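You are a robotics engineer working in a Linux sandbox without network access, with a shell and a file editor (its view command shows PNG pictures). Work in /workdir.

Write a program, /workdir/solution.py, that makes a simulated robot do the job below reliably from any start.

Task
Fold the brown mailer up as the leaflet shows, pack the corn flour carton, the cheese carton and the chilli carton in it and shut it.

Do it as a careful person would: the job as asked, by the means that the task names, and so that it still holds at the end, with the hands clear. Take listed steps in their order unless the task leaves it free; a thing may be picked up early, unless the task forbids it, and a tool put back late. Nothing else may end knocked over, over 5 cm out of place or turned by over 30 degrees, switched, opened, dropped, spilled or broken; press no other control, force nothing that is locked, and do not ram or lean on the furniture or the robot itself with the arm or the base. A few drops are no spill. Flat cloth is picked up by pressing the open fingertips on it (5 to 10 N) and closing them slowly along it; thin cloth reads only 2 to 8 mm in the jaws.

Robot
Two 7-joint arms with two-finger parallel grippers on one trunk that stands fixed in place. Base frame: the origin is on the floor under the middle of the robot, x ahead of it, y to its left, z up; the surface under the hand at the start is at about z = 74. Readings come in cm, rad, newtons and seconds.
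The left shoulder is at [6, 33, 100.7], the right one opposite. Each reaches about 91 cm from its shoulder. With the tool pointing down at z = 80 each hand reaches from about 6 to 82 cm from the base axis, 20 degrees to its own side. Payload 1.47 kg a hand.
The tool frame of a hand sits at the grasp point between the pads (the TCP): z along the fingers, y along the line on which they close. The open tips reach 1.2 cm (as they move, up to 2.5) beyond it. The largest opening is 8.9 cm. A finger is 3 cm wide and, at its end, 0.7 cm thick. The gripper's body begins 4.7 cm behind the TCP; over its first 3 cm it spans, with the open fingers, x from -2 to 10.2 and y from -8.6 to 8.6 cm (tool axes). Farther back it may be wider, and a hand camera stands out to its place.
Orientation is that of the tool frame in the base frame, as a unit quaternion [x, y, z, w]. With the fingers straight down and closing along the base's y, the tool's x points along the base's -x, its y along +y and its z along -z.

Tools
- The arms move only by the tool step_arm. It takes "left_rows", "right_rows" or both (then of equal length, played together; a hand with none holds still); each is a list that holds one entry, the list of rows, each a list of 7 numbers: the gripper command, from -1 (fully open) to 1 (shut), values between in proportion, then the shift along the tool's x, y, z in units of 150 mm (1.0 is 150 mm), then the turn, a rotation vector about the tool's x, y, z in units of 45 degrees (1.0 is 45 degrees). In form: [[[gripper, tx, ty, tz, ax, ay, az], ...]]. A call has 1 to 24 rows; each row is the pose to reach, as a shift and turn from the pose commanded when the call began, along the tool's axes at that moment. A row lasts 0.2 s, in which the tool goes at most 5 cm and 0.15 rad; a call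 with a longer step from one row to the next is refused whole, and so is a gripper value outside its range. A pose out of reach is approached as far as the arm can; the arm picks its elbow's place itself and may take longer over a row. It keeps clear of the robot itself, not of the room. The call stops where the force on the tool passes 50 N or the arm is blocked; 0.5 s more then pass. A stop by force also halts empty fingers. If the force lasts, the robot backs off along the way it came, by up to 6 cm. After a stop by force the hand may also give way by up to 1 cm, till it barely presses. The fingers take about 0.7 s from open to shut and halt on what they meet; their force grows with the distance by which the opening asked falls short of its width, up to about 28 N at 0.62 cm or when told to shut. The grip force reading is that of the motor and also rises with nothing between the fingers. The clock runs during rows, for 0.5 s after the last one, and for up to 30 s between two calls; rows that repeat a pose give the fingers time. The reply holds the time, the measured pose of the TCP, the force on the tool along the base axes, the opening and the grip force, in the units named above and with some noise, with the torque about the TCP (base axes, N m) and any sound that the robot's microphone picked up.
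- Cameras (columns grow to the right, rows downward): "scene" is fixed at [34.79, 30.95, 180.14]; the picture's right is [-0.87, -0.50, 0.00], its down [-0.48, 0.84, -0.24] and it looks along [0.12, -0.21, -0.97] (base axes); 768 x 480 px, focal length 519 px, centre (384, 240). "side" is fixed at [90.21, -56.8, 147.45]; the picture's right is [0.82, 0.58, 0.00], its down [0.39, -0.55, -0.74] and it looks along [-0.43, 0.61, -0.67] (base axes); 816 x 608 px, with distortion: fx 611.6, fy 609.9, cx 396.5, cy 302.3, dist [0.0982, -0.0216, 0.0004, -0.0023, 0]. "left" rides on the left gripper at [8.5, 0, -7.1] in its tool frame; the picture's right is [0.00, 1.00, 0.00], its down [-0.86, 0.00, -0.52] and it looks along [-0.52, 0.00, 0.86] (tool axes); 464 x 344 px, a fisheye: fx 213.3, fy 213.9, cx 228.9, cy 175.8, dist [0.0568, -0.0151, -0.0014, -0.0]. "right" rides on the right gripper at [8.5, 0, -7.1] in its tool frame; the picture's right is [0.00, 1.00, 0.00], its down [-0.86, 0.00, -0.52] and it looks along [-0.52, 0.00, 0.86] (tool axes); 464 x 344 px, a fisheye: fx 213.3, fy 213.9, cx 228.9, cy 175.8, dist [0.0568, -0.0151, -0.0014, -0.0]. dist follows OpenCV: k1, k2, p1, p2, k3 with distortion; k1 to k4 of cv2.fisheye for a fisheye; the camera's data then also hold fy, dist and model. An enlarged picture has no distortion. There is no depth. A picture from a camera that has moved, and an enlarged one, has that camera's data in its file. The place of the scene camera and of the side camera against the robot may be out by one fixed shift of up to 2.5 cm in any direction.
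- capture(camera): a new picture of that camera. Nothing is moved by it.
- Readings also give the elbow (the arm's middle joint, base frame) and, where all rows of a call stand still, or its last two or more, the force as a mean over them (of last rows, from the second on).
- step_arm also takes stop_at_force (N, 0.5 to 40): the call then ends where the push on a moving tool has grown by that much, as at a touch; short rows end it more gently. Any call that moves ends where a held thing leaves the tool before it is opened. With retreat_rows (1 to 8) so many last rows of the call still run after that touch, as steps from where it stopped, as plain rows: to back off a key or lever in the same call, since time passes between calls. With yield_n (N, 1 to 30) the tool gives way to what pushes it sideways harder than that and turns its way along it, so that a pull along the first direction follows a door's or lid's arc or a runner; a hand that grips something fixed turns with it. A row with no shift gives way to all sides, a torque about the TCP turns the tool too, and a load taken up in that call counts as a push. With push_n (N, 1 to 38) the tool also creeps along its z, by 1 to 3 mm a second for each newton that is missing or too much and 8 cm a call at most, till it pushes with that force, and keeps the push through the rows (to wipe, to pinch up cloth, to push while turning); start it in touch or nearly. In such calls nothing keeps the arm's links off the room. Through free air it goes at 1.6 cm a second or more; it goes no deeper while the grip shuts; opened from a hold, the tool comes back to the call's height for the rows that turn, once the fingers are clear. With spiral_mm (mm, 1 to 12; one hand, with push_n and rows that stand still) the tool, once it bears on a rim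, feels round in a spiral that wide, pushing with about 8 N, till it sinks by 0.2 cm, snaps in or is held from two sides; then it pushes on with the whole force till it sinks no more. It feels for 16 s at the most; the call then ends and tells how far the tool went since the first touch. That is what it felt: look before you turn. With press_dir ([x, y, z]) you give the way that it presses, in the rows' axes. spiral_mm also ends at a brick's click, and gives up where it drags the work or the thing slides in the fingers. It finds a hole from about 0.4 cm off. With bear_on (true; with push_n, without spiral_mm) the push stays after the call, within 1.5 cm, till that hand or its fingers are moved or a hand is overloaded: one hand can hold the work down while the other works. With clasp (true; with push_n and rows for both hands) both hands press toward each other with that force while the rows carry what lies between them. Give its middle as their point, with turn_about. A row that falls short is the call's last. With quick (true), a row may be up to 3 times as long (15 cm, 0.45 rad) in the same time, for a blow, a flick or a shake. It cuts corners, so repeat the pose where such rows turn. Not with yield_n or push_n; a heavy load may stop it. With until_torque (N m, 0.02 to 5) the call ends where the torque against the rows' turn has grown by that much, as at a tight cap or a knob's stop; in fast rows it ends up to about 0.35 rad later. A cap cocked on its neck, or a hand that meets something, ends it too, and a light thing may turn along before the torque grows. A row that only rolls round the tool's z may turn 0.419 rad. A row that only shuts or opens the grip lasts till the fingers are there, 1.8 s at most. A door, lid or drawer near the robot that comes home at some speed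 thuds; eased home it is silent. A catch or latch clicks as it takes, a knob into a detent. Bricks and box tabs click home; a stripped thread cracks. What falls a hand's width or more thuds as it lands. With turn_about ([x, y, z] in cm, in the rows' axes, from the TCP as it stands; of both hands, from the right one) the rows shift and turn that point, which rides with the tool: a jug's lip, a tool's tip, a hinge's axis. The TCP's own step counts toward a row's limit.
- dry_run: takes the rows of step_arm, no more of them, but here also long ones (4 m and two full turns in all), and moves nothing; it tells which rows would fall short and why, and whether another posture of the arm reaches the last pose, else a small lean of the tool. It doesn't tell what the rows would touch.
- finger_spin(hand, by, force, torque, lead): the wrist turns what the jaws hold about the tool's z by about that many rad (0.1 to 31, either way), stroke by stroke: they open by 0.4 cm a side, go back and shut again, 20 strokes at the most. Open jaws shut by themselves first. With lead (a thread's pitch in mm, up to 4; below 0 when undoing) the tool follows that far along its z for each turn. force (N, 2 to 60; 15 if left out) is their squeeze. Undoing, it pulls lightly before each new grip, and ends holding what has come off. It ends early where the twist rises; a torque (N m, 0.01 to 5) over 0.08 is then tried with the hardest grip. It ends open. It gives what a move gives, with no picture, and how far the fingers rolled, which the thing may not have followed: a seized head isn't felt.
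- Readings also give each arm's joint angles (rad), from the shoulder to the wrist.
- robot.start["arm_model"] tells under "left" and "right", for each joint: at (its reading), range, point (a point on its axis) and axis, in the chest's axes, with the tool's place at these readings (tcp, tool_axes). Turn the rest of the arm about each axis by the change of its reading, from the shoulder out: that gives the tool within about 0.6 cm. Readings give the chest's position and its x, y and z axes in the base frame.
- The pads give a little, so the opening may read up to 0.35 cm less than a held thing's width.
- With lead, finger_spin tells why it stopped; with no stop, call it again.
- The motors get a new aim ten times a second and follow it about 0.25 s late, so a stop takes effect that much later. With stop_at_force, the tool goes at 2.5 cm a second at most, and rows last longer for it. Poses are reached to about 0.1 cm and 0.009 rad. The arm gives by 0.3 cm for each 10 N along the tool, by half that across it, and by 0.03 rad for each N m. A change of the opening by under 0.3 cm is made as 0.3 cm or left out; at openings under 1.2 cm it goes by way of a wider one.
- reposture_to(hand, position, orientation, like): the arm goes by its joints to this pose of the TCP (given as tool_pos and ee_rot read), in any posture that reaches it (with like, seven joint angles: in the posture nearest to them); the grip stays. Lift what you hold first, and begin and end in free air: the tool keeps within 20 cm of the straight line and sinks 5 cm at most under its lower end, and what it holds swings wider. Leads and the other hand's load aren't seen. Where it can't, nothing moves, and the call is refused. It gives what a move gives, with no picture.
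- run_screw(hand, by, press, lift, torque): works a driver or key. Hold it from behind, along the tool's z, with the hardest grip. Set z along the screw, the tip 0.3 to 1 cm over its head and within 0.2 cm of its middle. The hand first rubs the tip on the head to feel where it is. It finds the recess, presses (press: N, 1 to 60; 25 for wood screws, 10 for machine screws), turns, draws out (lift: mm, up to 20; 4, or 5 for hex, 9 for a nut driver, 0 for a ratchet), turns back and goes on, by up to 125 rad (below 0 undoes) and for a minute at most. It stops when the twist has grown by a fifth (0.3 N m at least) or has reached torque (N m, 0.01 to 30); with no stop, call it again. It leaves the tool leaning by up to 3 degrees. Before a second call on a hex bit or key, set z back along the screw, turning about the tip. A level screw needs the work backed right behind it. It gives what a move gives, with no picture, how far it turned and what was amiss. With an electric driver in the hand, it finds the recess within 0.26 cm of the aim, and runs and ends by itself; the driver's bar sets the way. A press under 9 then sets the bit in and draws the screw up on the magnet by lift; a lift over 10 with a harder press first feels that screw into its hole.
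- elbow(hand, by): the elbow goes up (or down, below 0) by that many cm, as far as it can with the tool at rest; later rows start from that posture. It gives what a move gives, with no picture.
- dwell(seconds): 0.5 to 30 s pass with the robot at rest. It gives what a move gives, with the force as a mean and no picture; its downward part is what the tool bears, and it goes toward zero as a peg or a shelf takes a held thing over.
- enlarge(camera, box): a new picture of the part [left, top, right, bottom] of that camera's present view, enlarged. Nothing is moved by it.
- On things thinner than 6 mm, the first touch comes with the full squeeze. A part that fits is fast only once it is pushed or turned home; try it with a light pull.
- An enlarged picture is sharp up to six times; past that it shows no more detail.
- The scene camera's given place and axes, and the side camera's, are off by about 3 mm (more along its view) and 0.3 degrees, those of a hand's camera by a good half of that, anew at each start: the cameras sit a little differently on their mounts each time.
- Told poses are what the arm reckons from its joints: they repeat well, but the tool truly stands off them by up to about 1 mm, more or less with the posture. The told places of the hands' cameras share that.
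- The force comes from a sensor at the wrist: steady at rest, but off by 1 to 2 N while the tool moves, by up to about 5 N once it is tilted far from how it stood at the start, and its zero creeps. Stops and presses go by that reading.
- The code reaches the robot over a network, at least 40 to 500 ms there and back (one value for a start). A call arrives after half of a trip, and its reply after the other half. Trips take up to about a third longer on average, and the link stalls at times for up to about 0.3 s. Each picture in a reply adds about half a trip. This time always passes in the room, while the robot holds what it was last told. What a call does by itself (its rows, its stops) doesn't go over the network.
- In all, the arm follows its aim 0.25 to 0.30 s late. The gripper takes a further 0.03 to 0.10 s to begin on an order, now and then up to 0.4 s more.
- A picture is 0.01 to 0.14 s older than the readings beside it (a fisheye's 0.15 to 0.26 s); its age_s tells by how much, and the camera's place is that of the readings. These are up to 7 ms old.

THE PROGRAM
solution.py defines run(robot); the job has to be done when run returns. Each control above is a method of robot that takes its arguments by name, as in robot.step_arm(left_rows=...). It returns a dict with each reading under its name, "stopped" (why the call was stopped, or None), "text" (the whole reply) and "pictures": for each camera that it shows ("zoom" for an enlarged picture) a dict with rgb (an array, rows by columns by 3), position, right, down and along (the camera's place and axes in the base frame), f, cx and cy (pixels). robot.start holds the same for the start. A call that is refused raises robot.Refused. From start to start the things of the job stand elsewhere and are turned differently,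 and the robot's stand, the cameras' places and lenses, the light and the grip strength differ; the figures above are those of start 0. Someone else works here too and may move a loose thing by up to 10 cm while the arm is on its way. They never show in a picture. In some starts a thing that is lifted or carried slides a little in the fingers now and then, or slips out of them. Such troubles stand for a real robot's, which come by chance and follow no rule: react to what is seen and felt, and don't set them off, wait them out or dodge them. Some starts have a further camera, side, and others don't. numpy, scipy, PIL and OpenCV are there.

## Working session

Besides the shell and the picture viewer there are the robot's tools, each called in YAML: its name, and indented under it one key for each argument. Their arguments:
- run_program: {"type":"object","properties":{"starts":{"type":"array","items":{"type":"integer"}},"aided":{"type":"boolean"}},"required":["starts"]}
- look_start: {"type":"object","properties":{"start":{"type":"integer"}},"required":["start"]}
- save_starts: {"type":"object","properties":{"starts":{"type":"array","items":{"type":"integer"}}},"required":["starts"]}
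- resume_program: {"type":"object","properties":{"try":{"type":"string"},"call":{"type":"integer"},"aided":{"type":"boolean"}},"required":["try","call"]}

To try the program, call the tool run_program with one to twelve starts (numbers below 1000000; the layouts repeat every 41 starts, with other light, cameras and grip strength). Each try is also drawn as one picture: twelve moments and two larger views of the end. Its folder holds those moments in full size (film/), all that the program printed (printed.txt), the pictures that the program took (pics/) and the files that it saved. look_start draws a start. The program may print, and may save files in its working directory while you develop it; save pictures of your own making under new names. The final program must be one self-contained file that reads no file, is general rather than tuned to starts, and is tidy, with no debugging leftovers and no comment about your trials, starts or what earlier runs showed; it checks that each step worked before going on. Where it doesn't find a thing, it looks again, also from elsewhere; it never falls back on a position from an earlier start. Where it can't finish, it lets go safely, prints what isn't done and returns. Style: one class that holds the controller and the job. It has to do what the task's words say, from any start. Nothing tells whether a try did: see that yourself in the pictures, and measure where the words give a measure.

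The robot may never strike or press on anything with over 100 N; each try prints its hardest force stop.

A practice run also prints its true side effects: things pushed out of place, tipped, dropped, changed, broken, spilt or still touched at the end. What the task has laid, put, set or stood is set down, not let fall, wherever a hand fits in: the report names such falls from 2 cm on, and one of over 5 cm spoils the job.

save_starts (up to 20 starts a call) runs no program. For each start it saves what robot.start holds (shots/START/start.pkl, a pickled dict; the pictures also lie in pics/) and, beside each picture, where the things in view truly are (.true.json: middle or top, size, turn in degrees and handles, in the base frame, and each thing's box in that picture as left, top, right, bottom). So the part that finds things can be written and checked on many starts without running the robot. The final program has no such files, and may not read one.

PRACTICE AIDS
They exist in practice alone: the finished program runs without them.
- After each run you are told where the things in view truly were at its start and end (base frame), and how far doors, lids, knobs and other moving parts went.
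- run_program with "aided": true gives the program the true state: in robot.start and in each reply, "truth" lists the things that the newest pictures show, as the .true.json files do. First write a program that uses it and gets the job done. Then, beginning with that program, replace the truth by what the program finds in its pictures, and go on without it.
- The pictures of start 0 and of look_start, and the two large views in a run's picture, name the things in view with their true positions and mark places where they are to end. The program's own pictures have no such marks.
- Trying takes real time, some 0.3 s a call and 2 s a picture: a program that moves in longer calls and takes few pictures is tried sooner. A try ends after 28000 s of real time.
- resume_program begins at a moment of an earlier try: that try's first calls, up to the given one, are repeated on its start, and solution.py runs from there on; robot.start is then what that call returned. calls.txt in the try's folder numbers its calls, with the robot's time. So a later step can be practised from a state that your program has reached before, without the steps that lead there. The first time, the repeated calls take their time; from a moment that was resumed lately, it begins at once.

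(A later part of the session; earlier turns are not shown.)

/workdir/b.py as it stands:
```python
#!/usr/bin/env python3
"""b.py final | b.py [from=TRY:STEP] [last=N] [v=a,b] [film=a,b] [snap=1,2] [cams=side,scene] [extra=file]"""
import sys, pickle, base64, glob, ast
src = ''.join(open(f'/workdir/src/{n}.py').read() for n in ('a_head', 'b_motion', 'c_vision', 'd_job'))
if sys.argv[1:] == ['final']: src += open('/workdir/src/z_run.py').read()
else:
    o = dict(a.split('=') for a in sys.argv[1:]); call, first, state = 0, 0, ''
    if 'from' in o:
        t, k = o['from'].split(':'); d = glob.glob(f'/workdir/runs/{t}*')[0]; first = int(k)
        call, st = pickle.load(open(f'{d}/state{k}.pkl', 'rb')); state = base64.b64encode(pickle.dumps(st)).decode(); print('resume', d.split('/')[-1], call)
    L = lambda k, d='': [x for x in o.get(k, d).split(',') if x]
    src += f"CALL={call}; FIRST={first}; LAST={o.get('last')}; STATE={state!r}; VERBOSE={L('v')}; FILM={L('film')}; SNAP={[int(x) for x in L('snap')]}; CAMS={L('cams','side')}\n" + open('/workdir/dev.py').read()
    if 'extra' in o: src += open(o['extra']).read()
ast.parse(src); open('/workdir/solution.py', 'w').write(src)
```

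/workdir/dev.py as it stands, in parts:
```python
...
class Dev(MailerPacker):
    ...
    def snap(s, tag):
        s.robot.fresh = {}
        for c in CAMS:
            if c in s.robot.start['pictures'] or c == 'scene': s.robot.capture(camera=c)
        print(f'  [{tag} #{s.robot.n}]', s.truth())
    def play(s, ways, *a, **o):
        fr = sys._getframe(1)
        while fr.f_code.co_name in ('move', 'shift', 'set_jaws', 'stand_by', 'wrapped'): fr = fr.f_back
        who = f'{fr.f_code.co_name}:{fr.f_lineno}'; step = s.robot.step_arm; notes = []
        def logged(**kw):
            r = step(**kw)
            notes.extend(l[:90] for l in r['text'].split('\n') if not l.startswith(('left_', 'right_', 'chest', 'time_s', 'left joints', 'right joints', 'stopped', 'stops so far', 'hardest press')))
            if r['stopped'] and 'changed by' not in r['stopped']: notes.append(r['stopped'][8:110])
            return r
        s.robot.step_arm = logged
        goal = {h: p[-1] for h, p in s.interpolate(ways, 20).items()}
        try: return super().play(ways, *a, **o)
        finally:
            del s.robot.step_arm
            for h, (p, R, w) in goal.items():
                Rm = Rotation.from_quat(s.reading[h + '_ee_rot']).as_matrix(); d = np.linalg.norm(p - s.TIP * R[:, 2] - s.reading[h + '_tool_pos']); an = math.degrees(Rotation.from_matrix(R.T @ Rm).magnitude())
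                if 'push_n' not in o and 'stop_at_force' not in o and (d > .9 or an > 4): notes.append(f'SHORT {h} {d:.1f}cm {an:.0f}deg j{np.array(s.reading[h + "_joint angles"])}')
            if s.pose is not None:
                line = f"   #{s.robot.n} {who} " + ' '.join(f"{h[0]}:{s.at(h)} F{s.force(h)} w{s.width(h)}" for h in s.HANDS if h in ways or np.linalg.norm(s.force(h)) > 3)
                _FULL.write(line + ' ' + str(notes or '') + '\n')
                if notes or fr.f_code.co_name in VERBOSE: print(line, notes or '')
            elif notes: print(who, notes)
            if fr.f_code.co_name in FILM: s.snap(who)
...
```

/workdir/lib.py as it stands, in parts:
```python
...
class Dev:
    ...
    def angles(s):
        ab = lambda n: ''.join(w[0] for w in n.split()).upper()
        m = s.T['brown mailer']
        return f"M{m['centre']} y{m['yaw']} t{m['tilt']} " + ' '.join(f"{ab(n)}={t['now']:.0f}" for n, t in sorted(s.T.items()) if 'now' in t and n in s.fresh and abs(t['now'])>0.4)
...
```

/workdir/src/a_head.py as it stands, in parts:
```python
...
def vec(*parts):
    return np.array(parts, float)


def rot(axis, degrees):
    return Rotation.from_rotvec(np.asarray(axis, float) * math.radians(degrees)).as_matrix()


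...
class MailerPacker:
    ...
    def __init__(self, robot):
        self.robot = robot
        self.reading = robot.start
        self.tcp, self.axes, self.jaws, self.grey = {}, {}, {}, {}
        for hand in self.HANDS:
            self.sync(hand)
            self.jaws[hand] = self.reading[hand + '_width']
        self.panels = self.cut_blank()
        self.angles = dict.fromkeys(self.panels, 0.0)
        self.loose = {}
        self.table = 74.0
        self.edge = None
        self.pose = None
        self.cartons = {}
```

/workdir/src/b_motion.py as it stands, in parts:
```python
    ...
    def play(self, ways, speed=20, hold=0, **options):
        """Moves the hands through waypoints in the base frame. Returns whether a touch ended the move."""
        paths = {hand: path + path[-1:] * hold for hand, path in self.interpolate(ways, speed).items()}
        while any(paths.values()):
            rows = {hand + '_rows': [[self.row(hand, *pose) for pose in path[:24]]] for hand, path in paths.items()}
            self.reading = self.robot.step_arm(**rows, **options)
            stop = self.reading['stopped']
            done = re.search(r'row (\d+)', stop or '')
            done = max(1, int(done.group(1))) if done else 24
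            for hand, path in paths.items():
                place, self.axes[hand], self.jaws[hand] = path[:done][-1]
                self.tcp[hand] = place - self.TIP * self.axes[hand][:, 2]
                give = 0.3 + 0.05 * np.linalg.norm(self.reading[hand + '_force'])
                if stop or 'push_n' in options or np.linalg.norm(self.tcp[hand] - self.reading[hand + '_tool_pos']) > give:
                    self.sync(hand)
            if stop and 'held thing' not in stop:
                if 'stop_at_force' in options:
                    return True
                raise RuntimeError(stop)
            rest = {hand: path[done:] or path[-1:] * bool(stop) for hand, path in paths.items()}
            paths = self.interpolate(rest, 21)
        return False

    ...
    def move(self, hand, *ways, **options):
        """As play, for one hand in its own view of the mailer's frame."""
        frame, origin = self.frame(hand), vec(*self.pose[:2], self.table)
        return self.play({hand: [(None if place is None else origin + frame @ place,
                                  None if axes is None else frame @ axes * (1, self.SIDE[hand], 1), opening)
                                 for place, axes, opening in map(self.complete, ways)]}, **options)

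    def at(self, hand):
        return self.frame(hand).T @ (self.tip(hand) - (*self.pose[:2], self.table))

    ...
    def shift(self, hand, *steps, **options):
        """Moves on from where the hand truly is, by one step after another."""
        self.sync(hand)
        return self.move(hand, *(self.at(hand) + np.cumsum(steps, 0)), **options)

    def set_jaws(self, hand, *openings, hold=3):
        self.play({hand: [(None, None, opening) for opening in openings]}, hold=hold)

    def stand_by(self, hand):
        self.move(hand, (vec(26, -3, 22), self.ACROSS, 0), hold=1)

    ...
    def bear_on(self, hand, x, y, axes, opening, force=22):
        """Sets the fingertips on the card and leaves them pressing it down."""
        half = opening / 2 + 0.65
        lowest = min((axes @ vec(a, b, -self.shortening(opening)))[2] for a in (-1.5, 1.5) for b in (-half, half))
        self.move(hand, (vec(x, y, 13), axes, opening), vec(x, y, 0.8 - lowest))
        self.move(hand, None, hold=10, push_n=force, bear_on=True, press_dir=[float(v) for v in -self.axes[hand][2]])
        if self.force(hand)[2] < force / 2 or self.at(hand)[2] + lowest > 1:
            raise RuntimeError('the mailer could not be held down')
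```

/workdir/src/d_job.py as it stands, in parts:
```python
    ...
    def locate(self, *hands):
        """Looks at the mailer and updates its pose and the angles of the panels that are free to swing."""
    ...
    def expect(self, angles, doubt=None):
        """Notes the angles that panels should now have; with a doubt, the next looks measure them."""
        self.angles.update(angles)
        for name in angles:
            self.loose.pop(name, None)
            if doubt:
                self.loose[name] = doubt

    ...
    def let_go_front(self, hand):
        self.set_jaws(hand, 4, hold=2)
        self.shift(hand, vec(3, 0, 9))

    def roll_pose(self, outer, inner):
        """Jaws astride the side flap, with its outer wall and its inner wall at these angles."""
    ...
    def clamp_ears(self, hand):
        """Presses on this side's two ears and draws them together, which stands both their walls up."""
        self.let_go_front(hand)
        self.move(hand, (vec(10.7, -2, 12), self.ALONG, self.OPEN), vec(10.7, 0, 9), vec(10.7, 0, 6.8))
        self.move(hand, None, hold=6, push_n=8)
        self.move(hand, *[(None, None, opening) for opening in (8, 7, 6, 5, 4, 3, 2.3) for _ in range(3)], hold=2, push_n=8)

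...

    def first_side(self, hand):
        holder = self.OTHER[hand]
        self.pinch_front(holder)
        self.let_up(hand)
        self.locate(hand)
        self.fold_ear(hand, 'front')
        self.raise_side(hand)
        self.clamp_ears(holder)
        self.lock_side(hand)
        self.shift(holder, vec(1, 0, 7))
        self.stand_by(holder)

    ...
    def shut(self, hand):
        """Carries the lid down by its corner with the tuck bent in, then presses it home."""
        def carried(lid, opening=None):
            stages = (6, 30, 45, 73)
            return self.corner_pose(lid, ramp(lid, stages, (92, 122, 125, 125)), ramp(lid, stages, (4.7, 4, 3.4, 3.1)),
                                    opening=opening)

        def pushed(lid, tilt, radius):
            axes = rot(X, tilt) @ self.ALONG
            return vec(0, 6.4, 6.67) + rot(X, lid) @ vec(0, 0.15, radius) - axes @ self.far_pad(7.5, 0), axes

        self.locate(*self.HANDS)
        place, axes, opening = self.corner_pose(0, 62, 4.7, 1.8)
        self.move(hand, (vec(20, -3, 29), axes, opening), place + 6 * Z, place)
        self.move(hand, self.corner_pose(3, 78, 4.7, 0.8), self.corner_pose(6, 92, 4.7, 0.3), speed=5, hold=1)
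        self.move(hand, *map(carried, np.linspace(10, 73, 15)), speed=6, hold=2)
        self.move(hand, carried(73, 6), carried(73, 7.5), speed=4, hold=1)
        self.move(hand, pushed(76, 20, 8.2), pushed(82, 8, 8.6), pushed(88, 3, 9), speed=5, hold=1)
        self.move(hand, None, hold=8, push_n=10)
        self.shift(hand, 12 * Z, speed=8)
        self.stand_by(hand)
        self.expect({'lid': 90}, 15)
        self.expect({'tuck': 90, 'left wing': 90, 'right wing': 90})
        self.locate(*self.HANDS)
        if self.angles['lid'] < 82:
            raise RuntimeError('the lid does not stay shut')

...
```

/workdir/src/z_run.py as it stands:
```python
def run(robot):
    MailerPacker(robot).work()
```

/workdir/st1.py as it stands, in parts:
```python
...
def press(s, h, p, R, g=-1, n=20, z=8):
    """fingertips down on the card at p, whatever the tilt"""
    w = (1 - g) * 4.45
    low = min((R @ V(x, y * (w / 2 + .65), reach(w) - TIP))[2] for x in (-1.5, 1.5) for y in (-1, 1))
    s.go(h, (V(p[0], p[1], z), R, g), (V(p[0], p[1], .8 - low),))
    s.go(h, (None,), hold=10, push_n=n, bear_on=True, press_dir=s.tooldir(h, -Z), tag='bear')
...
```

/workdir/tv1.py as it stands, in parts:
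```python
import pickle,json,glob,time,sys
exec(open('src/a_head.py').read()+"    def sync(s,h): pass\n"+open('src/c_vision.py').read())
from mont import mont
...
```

```bash
cd /workdir && cat runs/046_start6/log.txt | cut -c1-220; tail -22 runs/046_start6/full.txt | cut -c1-170; tail -20 runs/038*/log.txt | cut -c1-200;  tail -20 runs/039*/log.txt | cut -c1-200
```

```text
8 rolling the right side wall #120 t=0 real=0
   #123 let_up:589 l:[ 6.  -6.4  3. ] F[ 2.7 -1.   6.5] w0.29 r:[20.3 -0.7 12.1] F[-0.4  0.4 -0.6] w8.89 ['SHORT right 0.9cm 1deg j[-1.5  0.6  1.6  2.4 -0.   0.7 -1.5]']
  loc#125 err -0.1,0.1,-1 sh0.92 L~-0 B~67 | M47.6,1.9,-87 BW=67 FW=90 LBE=80 LFE=83 RBE=79
   #140 clamp_ears:822 l:[10.5  0.2  6. ] F[ 0.1 -2.2  7.9] w2.29 ['in row 14 (left hand): the held thing left the tool; the commanded pose is now the measured one']
   #142 lock_side:826 r:[ 9.5 -0.   1.2] F[-0.  -0.3  0. ] w3.04 ['in row 11 (right hand): the held thing left the tool; the commanded pose is now the measured one']
   #143 lock_side:827 r:[10.5 -0.   1.4] F[-0.1  0.2 -0.1] w0.92 
   #144 lock_side:828 r:[10.5 -0.   1.4] F[-0.5  0.4  0.3] w2.55 
   #145 lock_side:829 r:[10.4  0.   8.5] F[ 0.4 -0.  -1.1] w2.55 
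   #146 lock_side:830 l:[10.5  0.2  6. ] F[ 1.8 -0.4  5.4] w2.24 r:[10.4  0.   8.5] F[ 1.7  0.1 -0.5] w1.96 
   #147 lock_side:831 l:[10.5  0.2  6. ] F[1.7 0.2 5.5] w2.24 r:[10.2  0.   7.6] F[ 1.4 -0.4 -0.1] w1.85 
   #148 lock_side:832 r:[10.1  0.1  1.8] F[ 5.6 -4.1 17.3] w0.92 
   #149 lock_side:834 l:[10.5  0.2  6. ] F[ 1.8 -0.5  6. ] w2.24 r:[10.5 -0.1  6.7] F[ 1.7  0.1 -1.2] w1.47 ['SHORT right 1.1cm 2deg j[-0.6  0.8  1.3  2.1 -0.9  1.1 -2. ]']
   #150 lock_side:835 r:[26.3 -3.  21.7] F[-0.1 -0.5 -3.2] w0.92 
FAILED RuntimeError('the right side wall did not lock') 
  [fail #151] M45.6,-13.9,-88 tilt1 BW=83 FW=83 RBE=90 RFE=90 RIW=120 ROW=90 RWT=60
   #131 raise_side:812 r:[22.3  0.   1.8] F[ 0.6 -0.2 -0.8] w0.0 
   #132 raise_side:813 l:[ 5.8 -6.5  3. ] F[ 1.6 -0.2  0.2] w0.29 
   #133 raise_side:814 r:[11.4  0.  11.2] F[ 0.4  0.2 -1.1] w0.0 
   #134 raise_side:815 r:[8.6 0.  7.2] F[0.1 0.5 2.6] w6.01 
   #135 let_go_front:789 l:[ 5.8 -6.5  3. ] F[ 0.5 -0.1 -0.3] w4.0 
   #136 let_go_front:790 l:[ 8.8 -6.4 12. ] F[ 0.4  0.4 -0.4] w4.0 
   #137 clamp_ears:820 l:[10.7 -0.   6.8] F[-0.3 -0.2 -0.1] w8.84 
   #138 clamp_ears:821 l:[10.6  0.2  5.5] F[ 0.2 -0.3  5.7] w8.95 
   #140 clamp_ears:822 l:[10.5  0.2  6. ] F[ 0.1 -2.2  7.9] w2.29 ['in row 14 (left hand): the held thing left the tool; the commanded pose is now the measured one']
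   #142 lock_side:826 r:[ 9.5 -0.   1.2] F[-0.  -0.3  0. ] w3.04 ['in row 11 (right hand): the held thing left the tool; the commanded pose is now the measured one']
   #143 lock_side:827 r:[10.5 -0.   1.4] F[-0.1  0.2 -0.1] w0.92 
   #144 lock_side:828 r:[10.5 -0.   1.4] F[-0.5  0.4  0.3] w2.55 
   #145 lock_side:829 r:[10.4  0.   8.5] F[ 0.4 -0.  -1.1] w2.55 
   #146 lock_side:830 l:[10.5  0.2  6. ] F[ 1.8 -0.4  5.4] w2.24 r:[10.4  0.   8.5] F[ 1.7  0.1 -0.5] w1.96 
   #147 lock_side:831 l:[10.5  0.2  6. ] F[1.7 0.2 5.5] w2.24 r:[10.2  0.   7.6] F[ 1.4 -0.4 -0.1] w1.85 
   #148 lock_side:832 r:[10.1  0.1  1.8] F[ 5.6 -4.1 17.3] w0.92 
   #149 lock_side:834 l:[10.5  0.2  6. ] F[ 1.8 -0.5  6. ] w2.24 r:[10.5 -0.1  6.7] F[ 1.7  0.1 -1.2] w1.47 ['SHORT right 1.1cm 2deg j[-0.6  0.8  1.3  2.1 -0.9  1.1 -2. ]
   #150 lock_side:835 r:[26.3 -3.  21.7] F[-0.1 -0.5 -3.2] w0.92 
   #152 let_go:980 l:[10.5  0.2  6.1] F[0.7 0.  0.9] w4.25 
   #153 let_go:981 l:[10.5  0.2 14.1] F[ 0.  -0.1 -0.2] w4.25 
   #154 let_go:980 r:[26.3 -3.  21.7] F[ 0.2 -0.3 -1. ] w3.04 
   #155 let_go:981 r:[26.7 -3.  29.7] F[ 0.   0.1 -1.4] w3.04 
   look M[47.7, 4.0, 74.1] y-89.0 t0 FW=89 LBE=80 LFE=89 LLW=-1 RFE=90 RIW=106 RLW=11 ROW=90 RWT=74
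#3 down t=305.5 l:[-10.11  -0.08   5.54] F[-0.3  0.1  4.1] w2.24 r:[10.41 -0.12  1.1 ] F[ 4.9 -2.3  9.3] w0.92   
   look M[47.7, 4.1, 74.1] y-89.0 t0 FW=89 LBE=80 LFE=89 LLW=-1 RFE=90 RIW=106 RLW=11 ROW=90 RWT=74
#5 down t=307.1 l:[-10.11  -0.09   5.54] F[-0.3  0.3  3.8] w2.24 r:[10.39 -0.11  1.1 ] F[ 7.5 -3.8 17.9] w0.92   
   look M[47.7, 4.1, 74.1] y-89.0 t0 FW=89 LBE=81 LFE=90 LLW=-1 RFE=90 RIW=106 RLW=11 ROW=90 RWT=74
#7 loose t=309.8 l:[-10.1   -0.08   5.52] F[-0.1 -0.2  4.2] w2.24 r:[10.35 -0.08  1.12] F[-0.3 -0.1 -0.5] w1.32   
   look M[47.6, 4.1, 74.1] y-89.0 t0 FW=89 LBE=81 LFE=90 LLW=-1 RFE=90 RIW=104 RLW=11 ROW=90 RWT=75
#9 loose t=311.7 l:[-10.1   -0.08   5.52] F[-0.1 -0.2  4.1] w2.24 r:[10.35 -0.09  1.12] F[-0.3 -0.1 -0.5] w2.05   
   look M[47.6, 4.1, 74.1] y-89.0 t0 FW=89 LBE=81 LFE=90 LLW=-1 RFE=90 RIW=104 RLW=11 ROW=90 RWT=76
#12 loose t=313.8 l:[-10.1   -0.08   5.52] F[-0.1 -0.3  4.1] w2.24 r:[10.35 -0.09  1.12] F[-0.3 -0.1 -0.4] w3.52   
   look M[47.6, 4.1, 74.1] y-89.0 t0 FW=89 LBE=81 LFE=90 LLW=-1 RFE=90 RIW=103 RLW=11 ROW=90 RWT=76
left_torque: [0.06, -0.06, -0.01]
left_width: 2.24
left_gripper_force: 0.1
left_joint angles: [2.47, -0.428, -2.019, 2.246, -0.552, 0.787, -0.73]
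left_elbow: [20.11, 38.2, 126.41]
right_tool_pos: [47.69, -6.03, 83.14]
right_ee_rot: [-0.009, 1.0, 0.002, 0.002]
right_force: [-7.2, -8.4, 28.8]
right_mean force: [-7.25, -8.5, 28.91]
right_torque: [-0.22, 0.26, 0.0]
right_width: 0.0
right_gripper_force: 22.0
right_joint angles: [-0.583, 0.805, 1.318, 2.049, -0.92, 1.066, -1.967]
right_elbow: [27.2, -40.89, 120.09]
right joints allow a turn about the tool's z of: [5.585, -1.222]
chest position: [-0.06, -0.02, 100.69]
chest axes: [[1.0, 0.0, 0.0007], [0.0, 1.0, 0.0001], [-0.0007, -0.0001, 1.0]]
stops so far: 1, the hardest at 50 N
   look M[47.7, 4.1, 74.1] y-89.0 t0 LBE=81 LFE=90 LLW=-1 L=-1 RFE=90 RIW=86 RLW=11 ROW=90 RWT=93
   look M[47.6, 4.1, 74.1] y-89.0 t0 BW=89 FW=89 LFE=89 LLW=-1 L=-1 RFE=90 RIW=86 RLW=11 ROW=90 RWT=93
```

```bash
cd /workdir && cat > x1.py <<'E'

def clamp_ears(self, hand):
    self.let_go_front(hand)
    self.move(hand, (vec(10.7, -2, 12), self.ALONG, self.OPEN), vec(10.7, 0, 9), vec(10.7, 0, 6.8))
    self.move(hand, None, hold=8, push_n=20); self.snap('c0')
    self.move(hand, *[(None, None, o) for o in (8, 7, 6.2, 5.5) for _ in range(3)], hold=2, push_n=20); self.snap('c1')
    self.move(hand, None, hold=3, push_n=20, bear_on=True); self.snap('c2')
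def lock_side(self, hand):
    self.move(hand, *[self.roll_pose(90, a) for a in range(70, 121, 10)], speed=8, hold=1); self.snap('120')
    self.move(hand, *[self.roll_pose(90, a) for a in range(130, 161, 10)], speed=8, hold=1); self.snap('160')
    self.move(hand, (vec(10.1, 0, 1.25), self.ACROSS, 1.8), (vec(10.48, 0, 1.4), None, 0), hold=4); self.snap('sq')
    self.set_jaws(hand, 1.5, hold=2); self.snap('loose')
    self.move(hand, (vec(10.48, 2, 2.6), rot(X, 22) @ self.ACROSS), speed=5, hold=1)
    self.set_jaws(hand, 1.05, hold=3); self.snap('tilt')
    for f in (10, 20, 30):
        self.move(hand, None, hold=10, push_n=f, press_dir=[float(v) for v in -self.axes[hand][2]]); self.snap(f'p{f}')
    self.set_jaws(hand, 2.5, hold=2)
    self.shift(hand, 8 * Z); self.snap('up')
    raise RuntimeError('test end')
Dev.clamp_ears = clamp_ears; Dev.lock_side = lock_side
E
./b.py from=045:8 v=lock_side,clamp_ears extra=x1.py
```

```text
resume 045_start6 120
```

resume_program:
  try: "045_start6"
  call: 120
  aided: true

```text
start 6: the program ran to its end; ended at 357 s after 49 calls; force stops 0; side effects: none; picture: runs/047_start6/film.png
truly, at the start (base frame, cm): brown mailer middle [51.4, 10.6, 74.1], turned -93.0 degrees; corn flour carton middle [52.4, 47.3, 75.0], turned 92.0 degrees; brown mailer inside top [51.8, 10.6, 74.3], turned -93.0 degrees; cheese carton middle [47.2, -25.0, 74.9], turned 36.0 degrees; chilli carton middle [69.6, -19.0, 74.9], turned -163.0 degrees; brown mailer right inner wall middle [50.3, -10.6, 74.1], turned to 0.0 degrees (shut 90.0, open 0.0); brown mailer right wall top middle [50.5, -7.1, 74.1], turned to 0.0 degrees (shut 90.0, open 0.0); brown mailer left front ear middle [42.6, 24.4, 74.1],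 turned to -0.0 degrees (shut 90.0, open 0.0); brown mailer right outer wall middle [50.7, -3.5, 74.1], turned to 0.0 degrees (shut 90.0, open 0.0); brown mailer right back ear middle [60.2, -3.3, 74.1], turned to 0.0 degrees (shut 90.0, open 0.0); brown mailer left outer wall middle [52.2, 24.7, 74.1], turned to 0.0 degrees (shut 90.0, open 0.0); brown mailer left wall top middle [52.4, 28.2, 74.1], turned to 0.0 degrees (shut 90.0, open 0.0); brown mailer left inner wall middle [52.6, 31.8, 74.1], turned to 0.0 degrees (shut 90.0, open 0.0); brown mailer front wall middle [41.8, 11.1, 74.1], turned to 0.0 degrees (shut 90.0, open 0.0); brown mailer right front ear middle [41.2, -2.3, 74.1], turned to -0.0 degrees (shut 90.0, open 0.0); brown mailer right lid wing middle [70.0, -2.6, 74.1], turned to 0.0 degrees (shut 90.0, open 0.0)
truly, at the end (base frame, cm): brown mailer middle [47.7, 2.3, 74.1], turned -87.0 degrees; corn flour carton middle [52.4, 47.3, 75.0], turned 92.0 degrees; brown mailer inside top [48.1, 2.3, 74.3], turned -87.0 degrees; cheese carton middle [46.7, -34.0, 74.9], turned 159.0 degrees; chilli carton middle [68.6, -34.0, 74.9], turned -20.0 degrees; brown mailer left lid wing middle [57.5, 15.0, 86.3], turned to -1.0 degrees (shut 90.0, open 0.0); brown mailer right inner wall middle [48.4, -9.5, 80.9], turned to 60.5 degrees (shut 90.0, open 0.0); brown mailer left back ear middle [51.7, 13.5, 78.0], turned to 79.9 degrees (shut 90.0, open 0.0); brown mailer left front ear middle [42.3, 13.1, 78.0], turned to 77.3 degrees (shut 90.0, open 0.0); brown mailer right wall top middle [48.6, -12.5, 79.6], turned to 49.2 degrees (shut 90.0, open 0.0); brown mailer right front ear middle [43.6, -8.6, 78.1], turned to 87.7 degrees (shut 90.0, open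 0.0); brown mailer right lid wing middle [58.8, -9.2, 86.4], turned to 1.3 degrees (shut 90.0, open 0.0); brown mailer lid middle [58.1, 2.9, 86.2], turned to -0.7 degrees (shut 90.0, open 0.0); brown mailer left outer wall middle [46.9, 16.4, 74.2], turned to 0.5 degrees (shut 90.0, open 0.0); brown mailer right outer wall middle [48.5, -10.6, 76.7], turned to 51.0 degrees (shut 90.0, open 0.0); brown mailer right back ear middle [53.0, -8.4, 78.0], turned to 80.8 degrees (shut 90.0, open 0.0)
truly, parts that move: brown mailer right inner wall turns from 90 (shut) to 0 (open) degrees: 0 at the start, 0 to 110.2 on the way, 60.5 at the end; brown mailer right wall top turns from 90 (shut) to 0 (open) degrees: 0 at the start, -0.1 to 98.9 on the way, 49.2 at the end; brown mailer left front ear turns from 90 (shut) to 0 (open) degrees: -0 at the start, -0 to 83.7 on the way, 77.3 at the end; brown mailer right outer wall turns from 90 (shut) to 0 (open) degrees: 0 at the start, 0 to 90.8 on the way, 51 at the end; brown mailer right back ear turns from 90 (shut) to 0 (open) degrees: 0 at the start, 0 to 98 on the way, 80.8 at the end; brown mailer left outer wall turns from 90 (shut) to 0 (open) degrees: 0 at the start, 0 to 7.4 on the way, 0.5 at the end; brown mailer left wall top turns from 90 (shut) to 0 (open) degrees: 0 at the start, 0 to 0.2 on the way, 0.2 at the end; brown mailer left inner wall turns from 90 (shut) to 0 (open) degrees: 0 at the start, 0 to 0.2 on the way, 0.2 at the end
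```

```bash
cd /workdir && cat runs/047_start6/log.txt | cut -c1-200
```

```text
8 rolling the right side wall #120 t=0 real=0
   #123 let_up:589 r:[20.3 -0.7 12.1] F[-0.6  0.  -0.5] w8.89 ['SHORT right 0.9cm 1deg j[-1.5  0.6  1.6  2.4 -0.   0.7 -1.5]']
  loc#125 err -0.1,0.1,-0 sh0.90 L~0 B~68 | M47.6,1.9,-87 BW=68 FW=90 LBE=80 LFE=83 RBE=79
   #137 clamp_ears:1081 l:[10.7  0.   6.8] F[ 0.1 -0.1 -0.1] w8.84 
   #138 clamp_ears:1082 l:[10.5  0.1  4.1] F[ 2.4 -4.5 15.6] w9.13 
  [c0 #139] M47.6,2.0,-87 LBE=82 LFE=84 RBE=92 RFE=93 RIW=12 ROW=90 RWT=42
   #140 clamp_ears:1083 l:[10.4  0.5  4.5] F[ 0.9 -1.9 19.9] w5.83 
  [c1 #141] M47.6,2.0,-87 LBE=84 LFE=83 RBE=90 RFE=90 RIW=10 ROW=90 RWT=44
   #142 clamp_ears:1084 l:[10.4  0.5  4.5] F[ 0.9 -1.9 20. ] w5.83 
  [c2 #143] M47.6,2.0,-87 LBE=84 LFE=83 RBE=90 RFE=90 RIW=10 ROW=90 RWT=44
   #144 lock_side:1086 l:[10.4  0.5  4.5] F[ 0.4 -1.7 19.8] w5.87 r:[ 8.2 -0.   3.3] F[-0.1 -1.   1.3] w5.43 
  [120 #145] M47.6,2.0,-87 LBE=84 LFE=83 RBE=90 RFE=90 RIW=33 ROW=90 RWT=82
   #146 lock_side:1087 l:[10.4  0.5  4.5] F[ 0.8 -2.  20.1] w5.87 r:[9.5 0.  1.2] F[-1.6  0.2  0.7] w2.99 
  [160 #147] M47.6,2.0,-87 FW=91 LBE=84 LFE=83 RBE=90 RFE=90 RIW=59 ROW=90 RWT=99
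   #148 lock_side:1088 l:[10.4  0.5  4.5] F[-1.4 -1.  18.6] w5.87 r:[10.5  0.   1.4] F[ 0.7 -0.1  3.4] w0.92 
  [sq #149] M47.6,1.9,-87 LBE=83 LFE=82 RBE=90 RFE=90 RIW=110 ROW=90 RWT=70
   #150 lock_side:1089 l:[10.4  0.5  4.5] F[-0.9 -1.3 18.9] w5.87 r:[10.5  0.   1.4] F[-0.2  0.1 -0.7] w1.52 
  [loose #151] M47.6,1.9,-87 LBE=83 LFE=82 RBE=90 RFE=90 RIW=110 ROW=90 RWT=69
   #152 lock_side:1090 l:[10.4  0.5  4.5] F[-1.  -1.5 19.3] w5.87 r:[10.5  2.   2.6] F[-0.4  0.1 -0.5] w1.52 
   #153 lock_side:1091 l:[10.4  0.5  4.5] F[-0.9 -1.6 19.2] w5.87 r:[10.5  2.   2.6] F[-0.7  0.4 -0.5] w1.28 
  [tilt #154] M47.6,1.9,-87 LBE=83 LFE=82 RBE=90 RFE=90 RIW=106 ROW=90 RWT=70
   #155 lock_side:1093 l:[10.4  0.5  4.5] F[-1.4 -1.  18.7] w5.87 r:[10.4  2.1  2.2] F[ 1.  -0.1  8.4] w1.32 
  [p10 #156] M47.6,1.9,-87 LBE=83 LFE=82 RBE=90 RFE=90 RIW=106 ROW=90 RWT=70
   #157 lock_side:1093 l:[10.4  0.5  4.5] F[ 0.4 -2.9 21.7] w5.83 r:[10.4  2.1  1.4] F[ 4.6 -2.9 19.6] w1.36 
  [p20 #158] M47.6,1.9,-87 LBE=83 LFE=82 RBE=90 RFE=90 RIW=106 ROW=90 RWT=70
   #159 lock_side:1093 l:[10.4  0.5  4.5] F[ 0.4 -2.5 21.3] w5.83 r:[10.4  2.1  1.3] F[ 7.6 -5.1 29.6] w1.36 
  [p30 #160] M47.6,1.9,-87 LBE=83 LFE=82 RBE=90 RFE=90 RIW=106 ROW=90 RWT=70
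   #161 lock_side:1094 l:[10.4  0.5  4.5] F[-1.4 -1.5 19.2] w5.83 r:[10.4  2.1  1.3] F[-0.6  0.1  0.2] w2.49 
   #162 lock_side:1095 l:[10.4  0.5  4.5] F[-1.2 -1.5 19.4] w5.83 r:[10.5  1.8  8. ] F[-0.1  0.7 -0.1] w2.49 ['SHORT right 1.3cm 1deg j[-0.8  0.5  1.4  2.3 -1.2  0.7 -1.7]']
  [up #163] M47.6,1.9,-87 LBE=83 LFE=82 RBE=90 RFE=90 RIW=106 ROW=90 RWT=70
FAILED RuntimeError('test end') 
  [fail #164] M47.6,1.9,-87 LBE=83 LFE=82 RBE=90 RFE=90 RIW=106 ROW=90 RWT=70
   #167 let_go:981 l:[10.3  0.2 12.5] F[-0.4 -0.5 -0.3] w7.77 ['in row 3 (left hand): the held thing left the tool; the commanded pose is now the measured one']
```

```bash
cd /workdir
cat > x1.py <<'E'

def clamp_ears(self, hand):
    self.let_go_front(hand)
    self.move(hand, (vec(10.7, -2, 12), self.ALONG, self.OPEN), vec(10.7, 0, 9), vec(10.7, 0, 6.8))
    self.move(hand, None, hold=8, push_n=16)
    self.move(hand, *[(None, None, o) for o in (8, 7, 6.2, 5.5) for _ in range(3)], hold=2, push_n=16)
    self.move(hand, None, hold=3, push_n=16, bear_on=True); self.snap('c2')
def lock_side(self, hand):
    self.move(hand, *[self.roll_pose(90, a) for a in range(70, 161, 10)], speed=8, hold=1); self.snap('160')
    self.move(hand, (vec(9.9, 2, 2.2), rot(X, 24) @ self.ACROSS, 2.2), speed=5, hold=1); self.snap('tilt')
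    down = [float(v) for v in -self.axes[hand][2]]
    self.move(hand, None, hold=6, push_n=6, press_dir=down); self.snap('touch')
    self.move(hand, (self.at(hand) * (0, 1, 1) + 10.48 * X, None, 0), hold=4); self.snap('sq')
    self.move(hand, None, hold=6, push_n=25, press_dir=down); self.snap('push')
    self.move(hand, (None, None, 1.0), hold=8, push_n=25, press_dir=down); self.snap('ease')
    self.set_jaws(hand, 2.5, hold=2)
    self.shift(hand, 8 * Z); self.snap('up')
    raise RuntimeError('test end')
Dev.clamp_ears = clamp_ears; Dev.lock_side = lock_side
E
./b.py from=045:8 v=lock_side,clamp_ears extra=x1.py
```

```text
resume 045_start6 120
```

resume_program:
  try: "045_start6"
  call: 120
  aided: true

```text
start 6: the program ran to its end; ended at 350 s after 41 calls; force stops 0; side effects: none; picture: runs/048_start6/film.png
truly, at the start (base frame, cm): brown mailer middle [51.4, 10.6, 74.1], turned -93.0 degrees; corn flour carton middle [52.4, 47.3, 75.0], turned 92.0 degrees; brown mailer inside top [51.8, 10.6, 74.3], turned -93.0 degrees; cheese carton middle [47.2, -25.0, 74.9], turned 36.0 degrees; chilli carton middle [69.6, -19.0, 74.9], turned -163.0 degrees; brown mailer right inner wall middle [50.3, -10.6, 74.1], turned to 0.0 degrees (shut 90.0, open 0.0); brown mailer right wall top middle [50.5, -7.1, 74.1], turned to 0.0 degrees (shut 90.0, open 0.0); brown mailer left front ear middle [42.6, 24.4, 74.1], turned to -0.0 degrees (shut 90.0, open 0.0); brown mailer right outer wall middle [50.7, -3.5, 74.1], turned to 0.0 degrees (shut 90.0, open 0.0); brown mailer right back ear middle [60.2, -3.3, 74.1], turned to 0.0 degrees (shut 90.0, open 0.0); brown mailer left outer wall middle [52.2, 24.7, 74.1], turned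 to 0.0 degrees (shut 90.0, open 0.0); brown mailer left wall top middle [52.4, 28.2, 74.1], turned to 0.0 degrees (shut 90.0, open 0.0); brown mailer left inner wall middle [52.6, 31.8, 74.1], turned to 0.0 degrees (shut 90.0, open 0.0); brown mailer front wall middle [41.8, 11.1, 74.1], turned to 0.0 degrees (shut 90.0, open 0.0); brown mailer right front ear middle [41.2, -2.3, 74.1], turned to -0.0 degrees (shut 90.0, open 0.0); brown mailer right lid wing middle [70.0, -2.6, 74.1], turned to 0.0 degrees (shut 90.0, open 0.0)
truly, at the end (base frame, cm): brown mailer middle [50.5, 1.3, 74.1], turned -78.0 degrees; corn flour carton middle [52.4, 47.3, 75.0], turned 92.0 degrees; brown mailer inside top [50.9, 1.4, 74.3], turned -78.0 degrees; cheese carton middle [46.7, -34.0, 74.9], turned 159.0 degrees; chilli carton middle [68.6, -34.0, 74.9], turned -20.0 degrees; brown mailer left lid wing middle [55.1, 14.7, 87.0], turned to -1.1 degrees (shut 90.0, open 0.0); brown mailer left front ear middle [42.5, 13.1, 77.3], turned to 20.7 degrees (shut 90.0, open 0.0); brown mailer left back ear middle [52.0, 13.7, 77.4], turned to 62.0 degrees (shut 90.0, open 0.0); brown mailer left outer wall middle [47.6, 15.1, 74.1], turned to -0.0 degrees (shut 90.0, open 0.0); brown mailer right wall top middle [52.7, -9.0, 80.7], turned to 90.1 degrees (shut 90.0, open 0.0); brown mailer left wall top middle [46.9, 18.6, 74.2], turned to 0.1 degrees (shut 90.0, open 0.0); brown mailer lid middle [57.5, 2.8, 86.9], turned to -1.4 degrees (shut 90.0, open 0.0); brown mailer right front ear middle [49.2, -9.7, 77.3], turned to 89.6 degrees (shut 90.0, open 0.0); brown mailer right lid wing middle [60.0, -9.1, 87.0], turned to 1.3 degrees (shut 90.0, open 0.0); brown mailer left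 inner wall middle [46.2, 22.1, 74.2], turned to 0.2 degrees (shut 90.0, open 0.0); brown mailer right inner wall middle [52.6, -8.6, 77.4], turned to 89.3 degrees (shut 90.0, open 0.0)
truly, parts that move: brown mailer right inner wall turns from 90 (shut) to 0 (open) degrees: 0 at the start, 0 to 108.8 on the way, 89.3 at the end; brown mailer right wall top turns from 90 (shut) to 0 (open) degrees: 0 at the start, -0.1 to 99 on the way, 90.1 at the end; brown mailer left front ear turns from 90 (shut) to 0 (open) degrees: -0 at the start, -10.3 to 83.9 on the way, 20.7 at the end; brown mailer right outer wall turns from 90 (shut) to 0 (open) degrees: 0 at the start, 0 to 91.1 on the way, 89.6 at the end; brown mailer right back ear turns from 90 (shut) to 0 (open) degrees: 0 at the start, 0 to 98.8 on the way, 89.5 at the end; brown mailer left outer wall turns from 90 (shut) to 0 (open) degrees: 0 at the start, 0 to 7.4 on the way, -0 at the end; brown mailer left wall top turns from 90 (shut) to 0 (open) degrees: 0 at the start, 0 to 0.2 on the way, 0.1 at the end; brown mailer left inner wall turns from 90 (shut) to 0 (open) degrees: 0 at the start, 0 to 0.2 on the way, 0.2 at the end
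```

```bash
cd /workdir && cat runs/048_start6/log.txt | cut -c1-200
```

```text
8 rolling the right side wall #120 t=0 real=0
   #123 let_up:589 r:[20.3 -0.7 12.1] F[-0.6  0.  -0.5] w8.89 ['SHORT right 0.9cm 1deg j[-1.5  0.6  1.6  2.4 -0.   0.7 -1.5]']
  loc#125 err -0.1,0.1,-0 sh0.90 L~0 B~68 | M47.6,1.9,-87 BW=68 FW=90 LBE=80 LFE=83 RBE=79
   #137 clamp_ears:1081 l:[10.7  0.   6.8] F[-0.4 -0.3  0.1] w8.84 
   #138 clamp_ears:1082 l:[10.6  0.1  4.3] F[ 1.  -1.8  8.6] w9.09 
   #139 clamp_ears:1083 l:[10.5  0.5  4.5] F[-0.3 -0.3 16.8] w5.83 
   #140 clamp_ears:1084 l:[10.5  0.5  4.5] F[-0.3 -0.3 16.8] w5.83 
  [c2 #141] M47.7,2.0,-87 LBE=82 LFE=82 RBE=90 RFE=90 RIW=10 ROW=90 RWT=44
   #142 lock_side:1086 l:[10.5  0.5  4.5] F[-0.4 -0.  16.4] w5.81 r:[9.5 0.  1.2] F[0.1 0.5 2.5] w2.88 
  [160 #143] M47.7,2.0,-87 FW=91 LBE=82 LFE=82 RBE=90 RFE=90 RIW=60 ROW=90 RWT=99
   #144 lock_side:1087 l:[10.5  0.5  4.5] F[-0.1 -1.5  9.3] w5.87 r:[9.9 2.  2.2] F[-0.3 -1.7  0.4] w2.55 
  [tilt #145] M48.8,2.0,-83 tilt1 FW=91 LBE=79 LFE=79 RBE=90 RFE=90 RIW=69 ROW=89 RWT=93
   #146 lock_side:1089 l:[10.5  0.5  4.5] F[ 0.3 -1.5  9.7] w5.96 r:[9.9 1.9 2.1] F[ 0.8 -2.7  6.8] w2.55 
  [touch #147] M48.8,2.0,-83 FW=91 LBE=76 LFE=76 RBE=90 RFE=90 RIW=73 ROW=90 RWT=90
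   #148 lock_side:1090 l:[10.5  0.5  4.5] F[ 1.  -0.2  9.3] w5.92 r:[10.5  1.9  2.1] F[ 2.7 -2.6  7.6] w1.08 
  [sq #149] M48.9,2.1,-83 LBE=75 LFE=76 RBE=90 RFE=90 RIW=109 ROW=90 RWT=71
   #150 lock_side:1091 l:[10.5  0.5  4.5] F[0.9 0.7 8.7] w5.92 r:[10.5  2.   2.2] F[ 8.4 -8.  26.3] w1.08 
  [push #151] M48.9,2.1,-83 LBE=75 LFE=76 RBE=90 RFE=90 RIW=106 ROW=90 RWT=74
   #152 lock_side:1092 l:[10.5  0.5  4.5] F[0.9 0.6 8.6] w5.92 r:[10.5  1.9  1.3] F[ 5.9 -7.5 24.9] w1.17 ['heard: click, click']
  [ease #153] M48.9,2.1,-83 FW=91 LBE=75 LFE=76 RBE=90 RFE=90 RIW=89 ROW=90 RWT=91
   #154 lock_side:1093 l:[10.5  0.5  4.5] F[ 1.7 -0.8 10.1] w5.92 r:[10.5  1.9  1.3] F[ 0.6  0.7 -0.2] w2.44 
   #155 lock_side:1094 l:[10.5  0.5  4.5] F[ 1.1 -0.1  9.3] w5.92 r:[10.6  1.8  8.2] F[ 0.   0.2 -0.5] w2.44 ['SHORT right 1.2cm 1deg j[-0.8  0.5  1.4  2.3 -1.3  0.7 -1.7]']
  [up #156] M48.9,2.1,-83 LBE=75 LFE=76 RBE=90 RFE=90 RIW=89 ROW=90 RWT=90
FAILED RuntimeError('test end') 
  [fail #157] M48.9,2.1,-83 LBE=75 LFE=76 RBE=90 RFE=90 RIW=89 ROW=90 RWT=90
```

```bash
cd /workdir
python3 - <<'E'
p='src/d_job.py'; s=open(p).read()
def rep(a,b):
    global s
    assert s.count(a)==1,(a,s.count(a)); s=s.replace(a,b)
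a=s.index("        self.move(hand, None, hold=6, push_n=8)"); b=s.index("    def first_side")
s=s[:a]+'''        self.press(hand, 11, 6)
        self.press(hand, 11, 2, *[(None, None, opening) for opening in np.linspace(8.5, 5.6, 12)])

    def lock_side(self, hand):
        """Rolls the inner wall in and squeezes the double wall, with the gripper's body pressing its tabs home."""
        clicks = self.clicks
        self.move(hand, *[self.roll_pose(90, a) for a in range(70, 161, 10)], speed=8, hold=1)
        for force in (25, 32, 37):
            self.move(hand, (vec(9.9, 0.3, 1.9), rot(X, 24) @ self.ACROSS, 2.2), speed=5, hold=1)
            self.move(hand, (vec(10.48, 0.3, 1.9), None, 0), hold=4)
            self.press(hand, force, 4)
            self.press(hand, force, 8, (None, None, 1))
            self.set_jaws(hand, 2.5, hold=2)
            if self.clicks > clicks:
                break
        self.shift(hand, vec(0, -2, 9), speed=12)
        self.stand_by(hand)
        self.expect({f'{hand} top': 90, f'{hand} inner': 90, 'front': 90, 'back': 90})
        self.expect({f'{hand} outer': 90}, 15)
        self.locate(hand)
        if self.angles[f'{hand} outer'] < 78:
            raise RuntimeError(f'the {hand} side wall did not lock')
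        self.expect({f'{hand} outer': 90})

'''+s[b:]
rep("        self.move(hand, None, hold=8, push_n=10)\n","        self.press(hand, 10, 8)\n")
rep("self.shift(holder, vec(1, 0, 7))","self.shift(holder, 7 * Z, speed=8)")
open(p,'w').write(s)
p='src/b_motion.py'; s=open(p).read()
rep("""            stop = self.reading['stopped']
""","""            self.clicks += self.reading['text'].count('click')
            stop = self.reading['stopped']
""")
rep("""    def stand_by(self""","""    def press(self, hand, force, hold, *ways, **options):
        \"\"\"Presses straight down with this force, through the waypoints if there are any.\"\"\"
        down = [float(v) for v in -self.axes[hand][2]]
        self.move(hand, *(ways or [None]), hold=hold, push_n=force, press_dir=down, **options)

    def stand_by(self""")
rep("        self.move(hand, None, hold=10, push_n=force, bear_on=True, press_dir=[float(v) for v in -self.axes[hand][2]])\n","        self.press(hand, force, 10, bear_on=True)\n")
open(p,'w').write(s)
p='src/a_head.py'; s=open(p).read()
rep("        self.cartons = {}\n","        self.cartons = {}\n        self.clicks = 0\n")
open(p,'w').write(s)
p='dev.py'; s=open(p).read()
rep("'set_jaws', 'stand_by',","'set_jaws', 'stand_by', 'press',")
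open(p,'w').write(s)
E
./b.py from=045:8 snap=8,9,12,13,14 v=lock_side,clamp_ears,pack,shut
```

```text
resume 045_start6 120
```

resume_program:
  try: "045_start6"
  call: 120
  aided: true

```text
start 6: the program ran to its end; ended at 687 s after 210 calls; force stops 0; side effects: none; picture: runs/049_start6/film.png
truly, at the start (base frame, cm): brown mailer middle [51.4, 10.6, 74.1], turned -93.0 degrees; corn flour carton middle [52.4, 47.3, 75.0], turned 92.0 degrees; brown mailer inside top [51.8, 10.6, 74.3], turned -93.0 degrees; cheese carton middle [47.2, -25.0, 74.9], turned 36.0 degrees; chilli carton middle [69.6, -19.0, 74.9], turned -163.0 degrees; brown mailer right inner wall middle [50.3, -10.6, 74.1], turned to 0.0 degrees (shut 90.0, open 0.0); brown mailer right wall top middle [50.5, -7.1, 74.1], turned to 0.0 degrees (shut 90.0, open 0.0); brown mailer left front ear middle [42.6, 24.4, 74.1], turned to -0.0 degrees (shut 90.0, open 0.0); brown mailer right outer wall middle [50.7, -3.5, 74.1], turned to 0.0 degrees (shut 90.0, open 0.0); brown mailer right back ear middle [60.2, -3.3, 74.1], turned to 0.0 degrees (shut 90.0, open 0.0); brown mailer left outer wall middle [52.2, 24.7, 74.1], turned to 0.0 degrees (shut 90.0, open 0.0); brown mailer left wall top middle [52.4, 28.2, 74.1], turned to 0.0 degrees (shut 90.0, open 0.0); brown mailer left inner wall middle [52.6, 31.8, 74.1], turned to 0.0 degrees (shut 90.0, open 0.0); brown mailer front wall middle [41.8, 11.1, 74.1], turned to 0.0 degrees (shut 90.0, open 0.0); brown mailer right front ear middle [41.2, -2.3, 74.1], turned to -0.0 degrees (shut 90.0, open 0.0); brown mailer right lid wing middle [70.0, -2.6, 74.1], turned to 0.0 degrees (shut 90.0, open 0.0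)
truly, at the end (base frame, cm): brown mailer middle [47.3, -1.9, 74.1], turned -83.0 degrees; corn flour carton middle [46.7, 3.5, 75.3], turned 6.0 degrees; brown mailer inside top [47.6, -1.9, 74.3], turned -83.0 degrees; cheese carton middle [48.1, -7.8, 75.2], turned -173.0 degrees; chilli carton middle [47.2, -2.1, 75.2], turned 7.0 degrees; brown mailer left front ear middle [42.3, 8.7, 77.3], turned to 76.5 degrees (shut 90.0, open 0.0); brown mailer left lid wing middle [52.0, 10.9, 87.0], turned to -0.9 degrees (shut 90.0, open 0.0); brown mailer front wall middle [40.9, -2.7, 77.4], turned to 89.8 degrees (shut 90.0, open 0.0); brown mailer left back ear middle [49.4, 9.3, 77.2], turned to 82.9 degrees (shut 90.0, open 0.0); brown mailer left outer wall middle [45.5, 12.1, 74.2], turned to 0.0 degrees (shut 90.0, open 0.0); brown mailer lid middle [53.4, -1.2, 86.9], turned to -0.2 degrees (shut 90.0, open 0.0); brown mailer left wall top middle [45.1, 15.6, 74.3], turned to 23.8 degrees (shut 90.0, open 0.0); brown mailer left inner wall middle [44.7, 18.8, 75.7], turned to -0.5 degrees (shut 90.0, open 0.0); brown mailer tuck flap middle [53.3, -1.2, 96.0], turned to -0.0 degrees (shut 90.0, open 0.0); brown mailer back wall middle [53.6, -1.1, 77.4], turned to 90.9 degrees (shut 90.0, open 0.0); brown mailer right lid wing middle [54.9, -13.2, 87.0], turned to 1.3 degrees (shut 90.0, open 0.0)
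truly, parts that move: brown mailer right inner wall turns from 90 (shut) to 0 (open) degrees: 0 at the start, 0 to 110.5 on the way, 91.7 at the end; brown mailer right wall top turns from 90 (shut) to 0 (open) degrees: 0 at the start, -0.1 to 88.1 on the way, 87.7 at the end; brown mailer left front ear turns from 90 (shut) to 0 (open) degrees: -0 at the start, -0 to 172 on the way, 76.5 at the end; brown mailer right outer wall turns from 90 (shut) to 0 (open) degrees: 0 at the start, 0 to 91.1 on the way, 89.6 at the end; brown mailer right back ear turns from 90 (shut) to 0 (open) degrees: 0 at the start, 0 to 98.9 on the way, 89.6 at the end; brown mailer left outer wall turns from 90 (shut) to 0 (open) degrees: 0 at the start, -0.7 to 9.5 on the way, 0 at the end; brown mailer left wall top turns from 90 (shut) to 0 (open) degrees: 0 at the start, 0 to 25.6 on the way, 23.8 at the end; brown mailer left inner wall turns from 90 (shut) to 0 (open) degrees: 0 at the start, -0.9 to 8.5 on the way, -0.5 at the end
```

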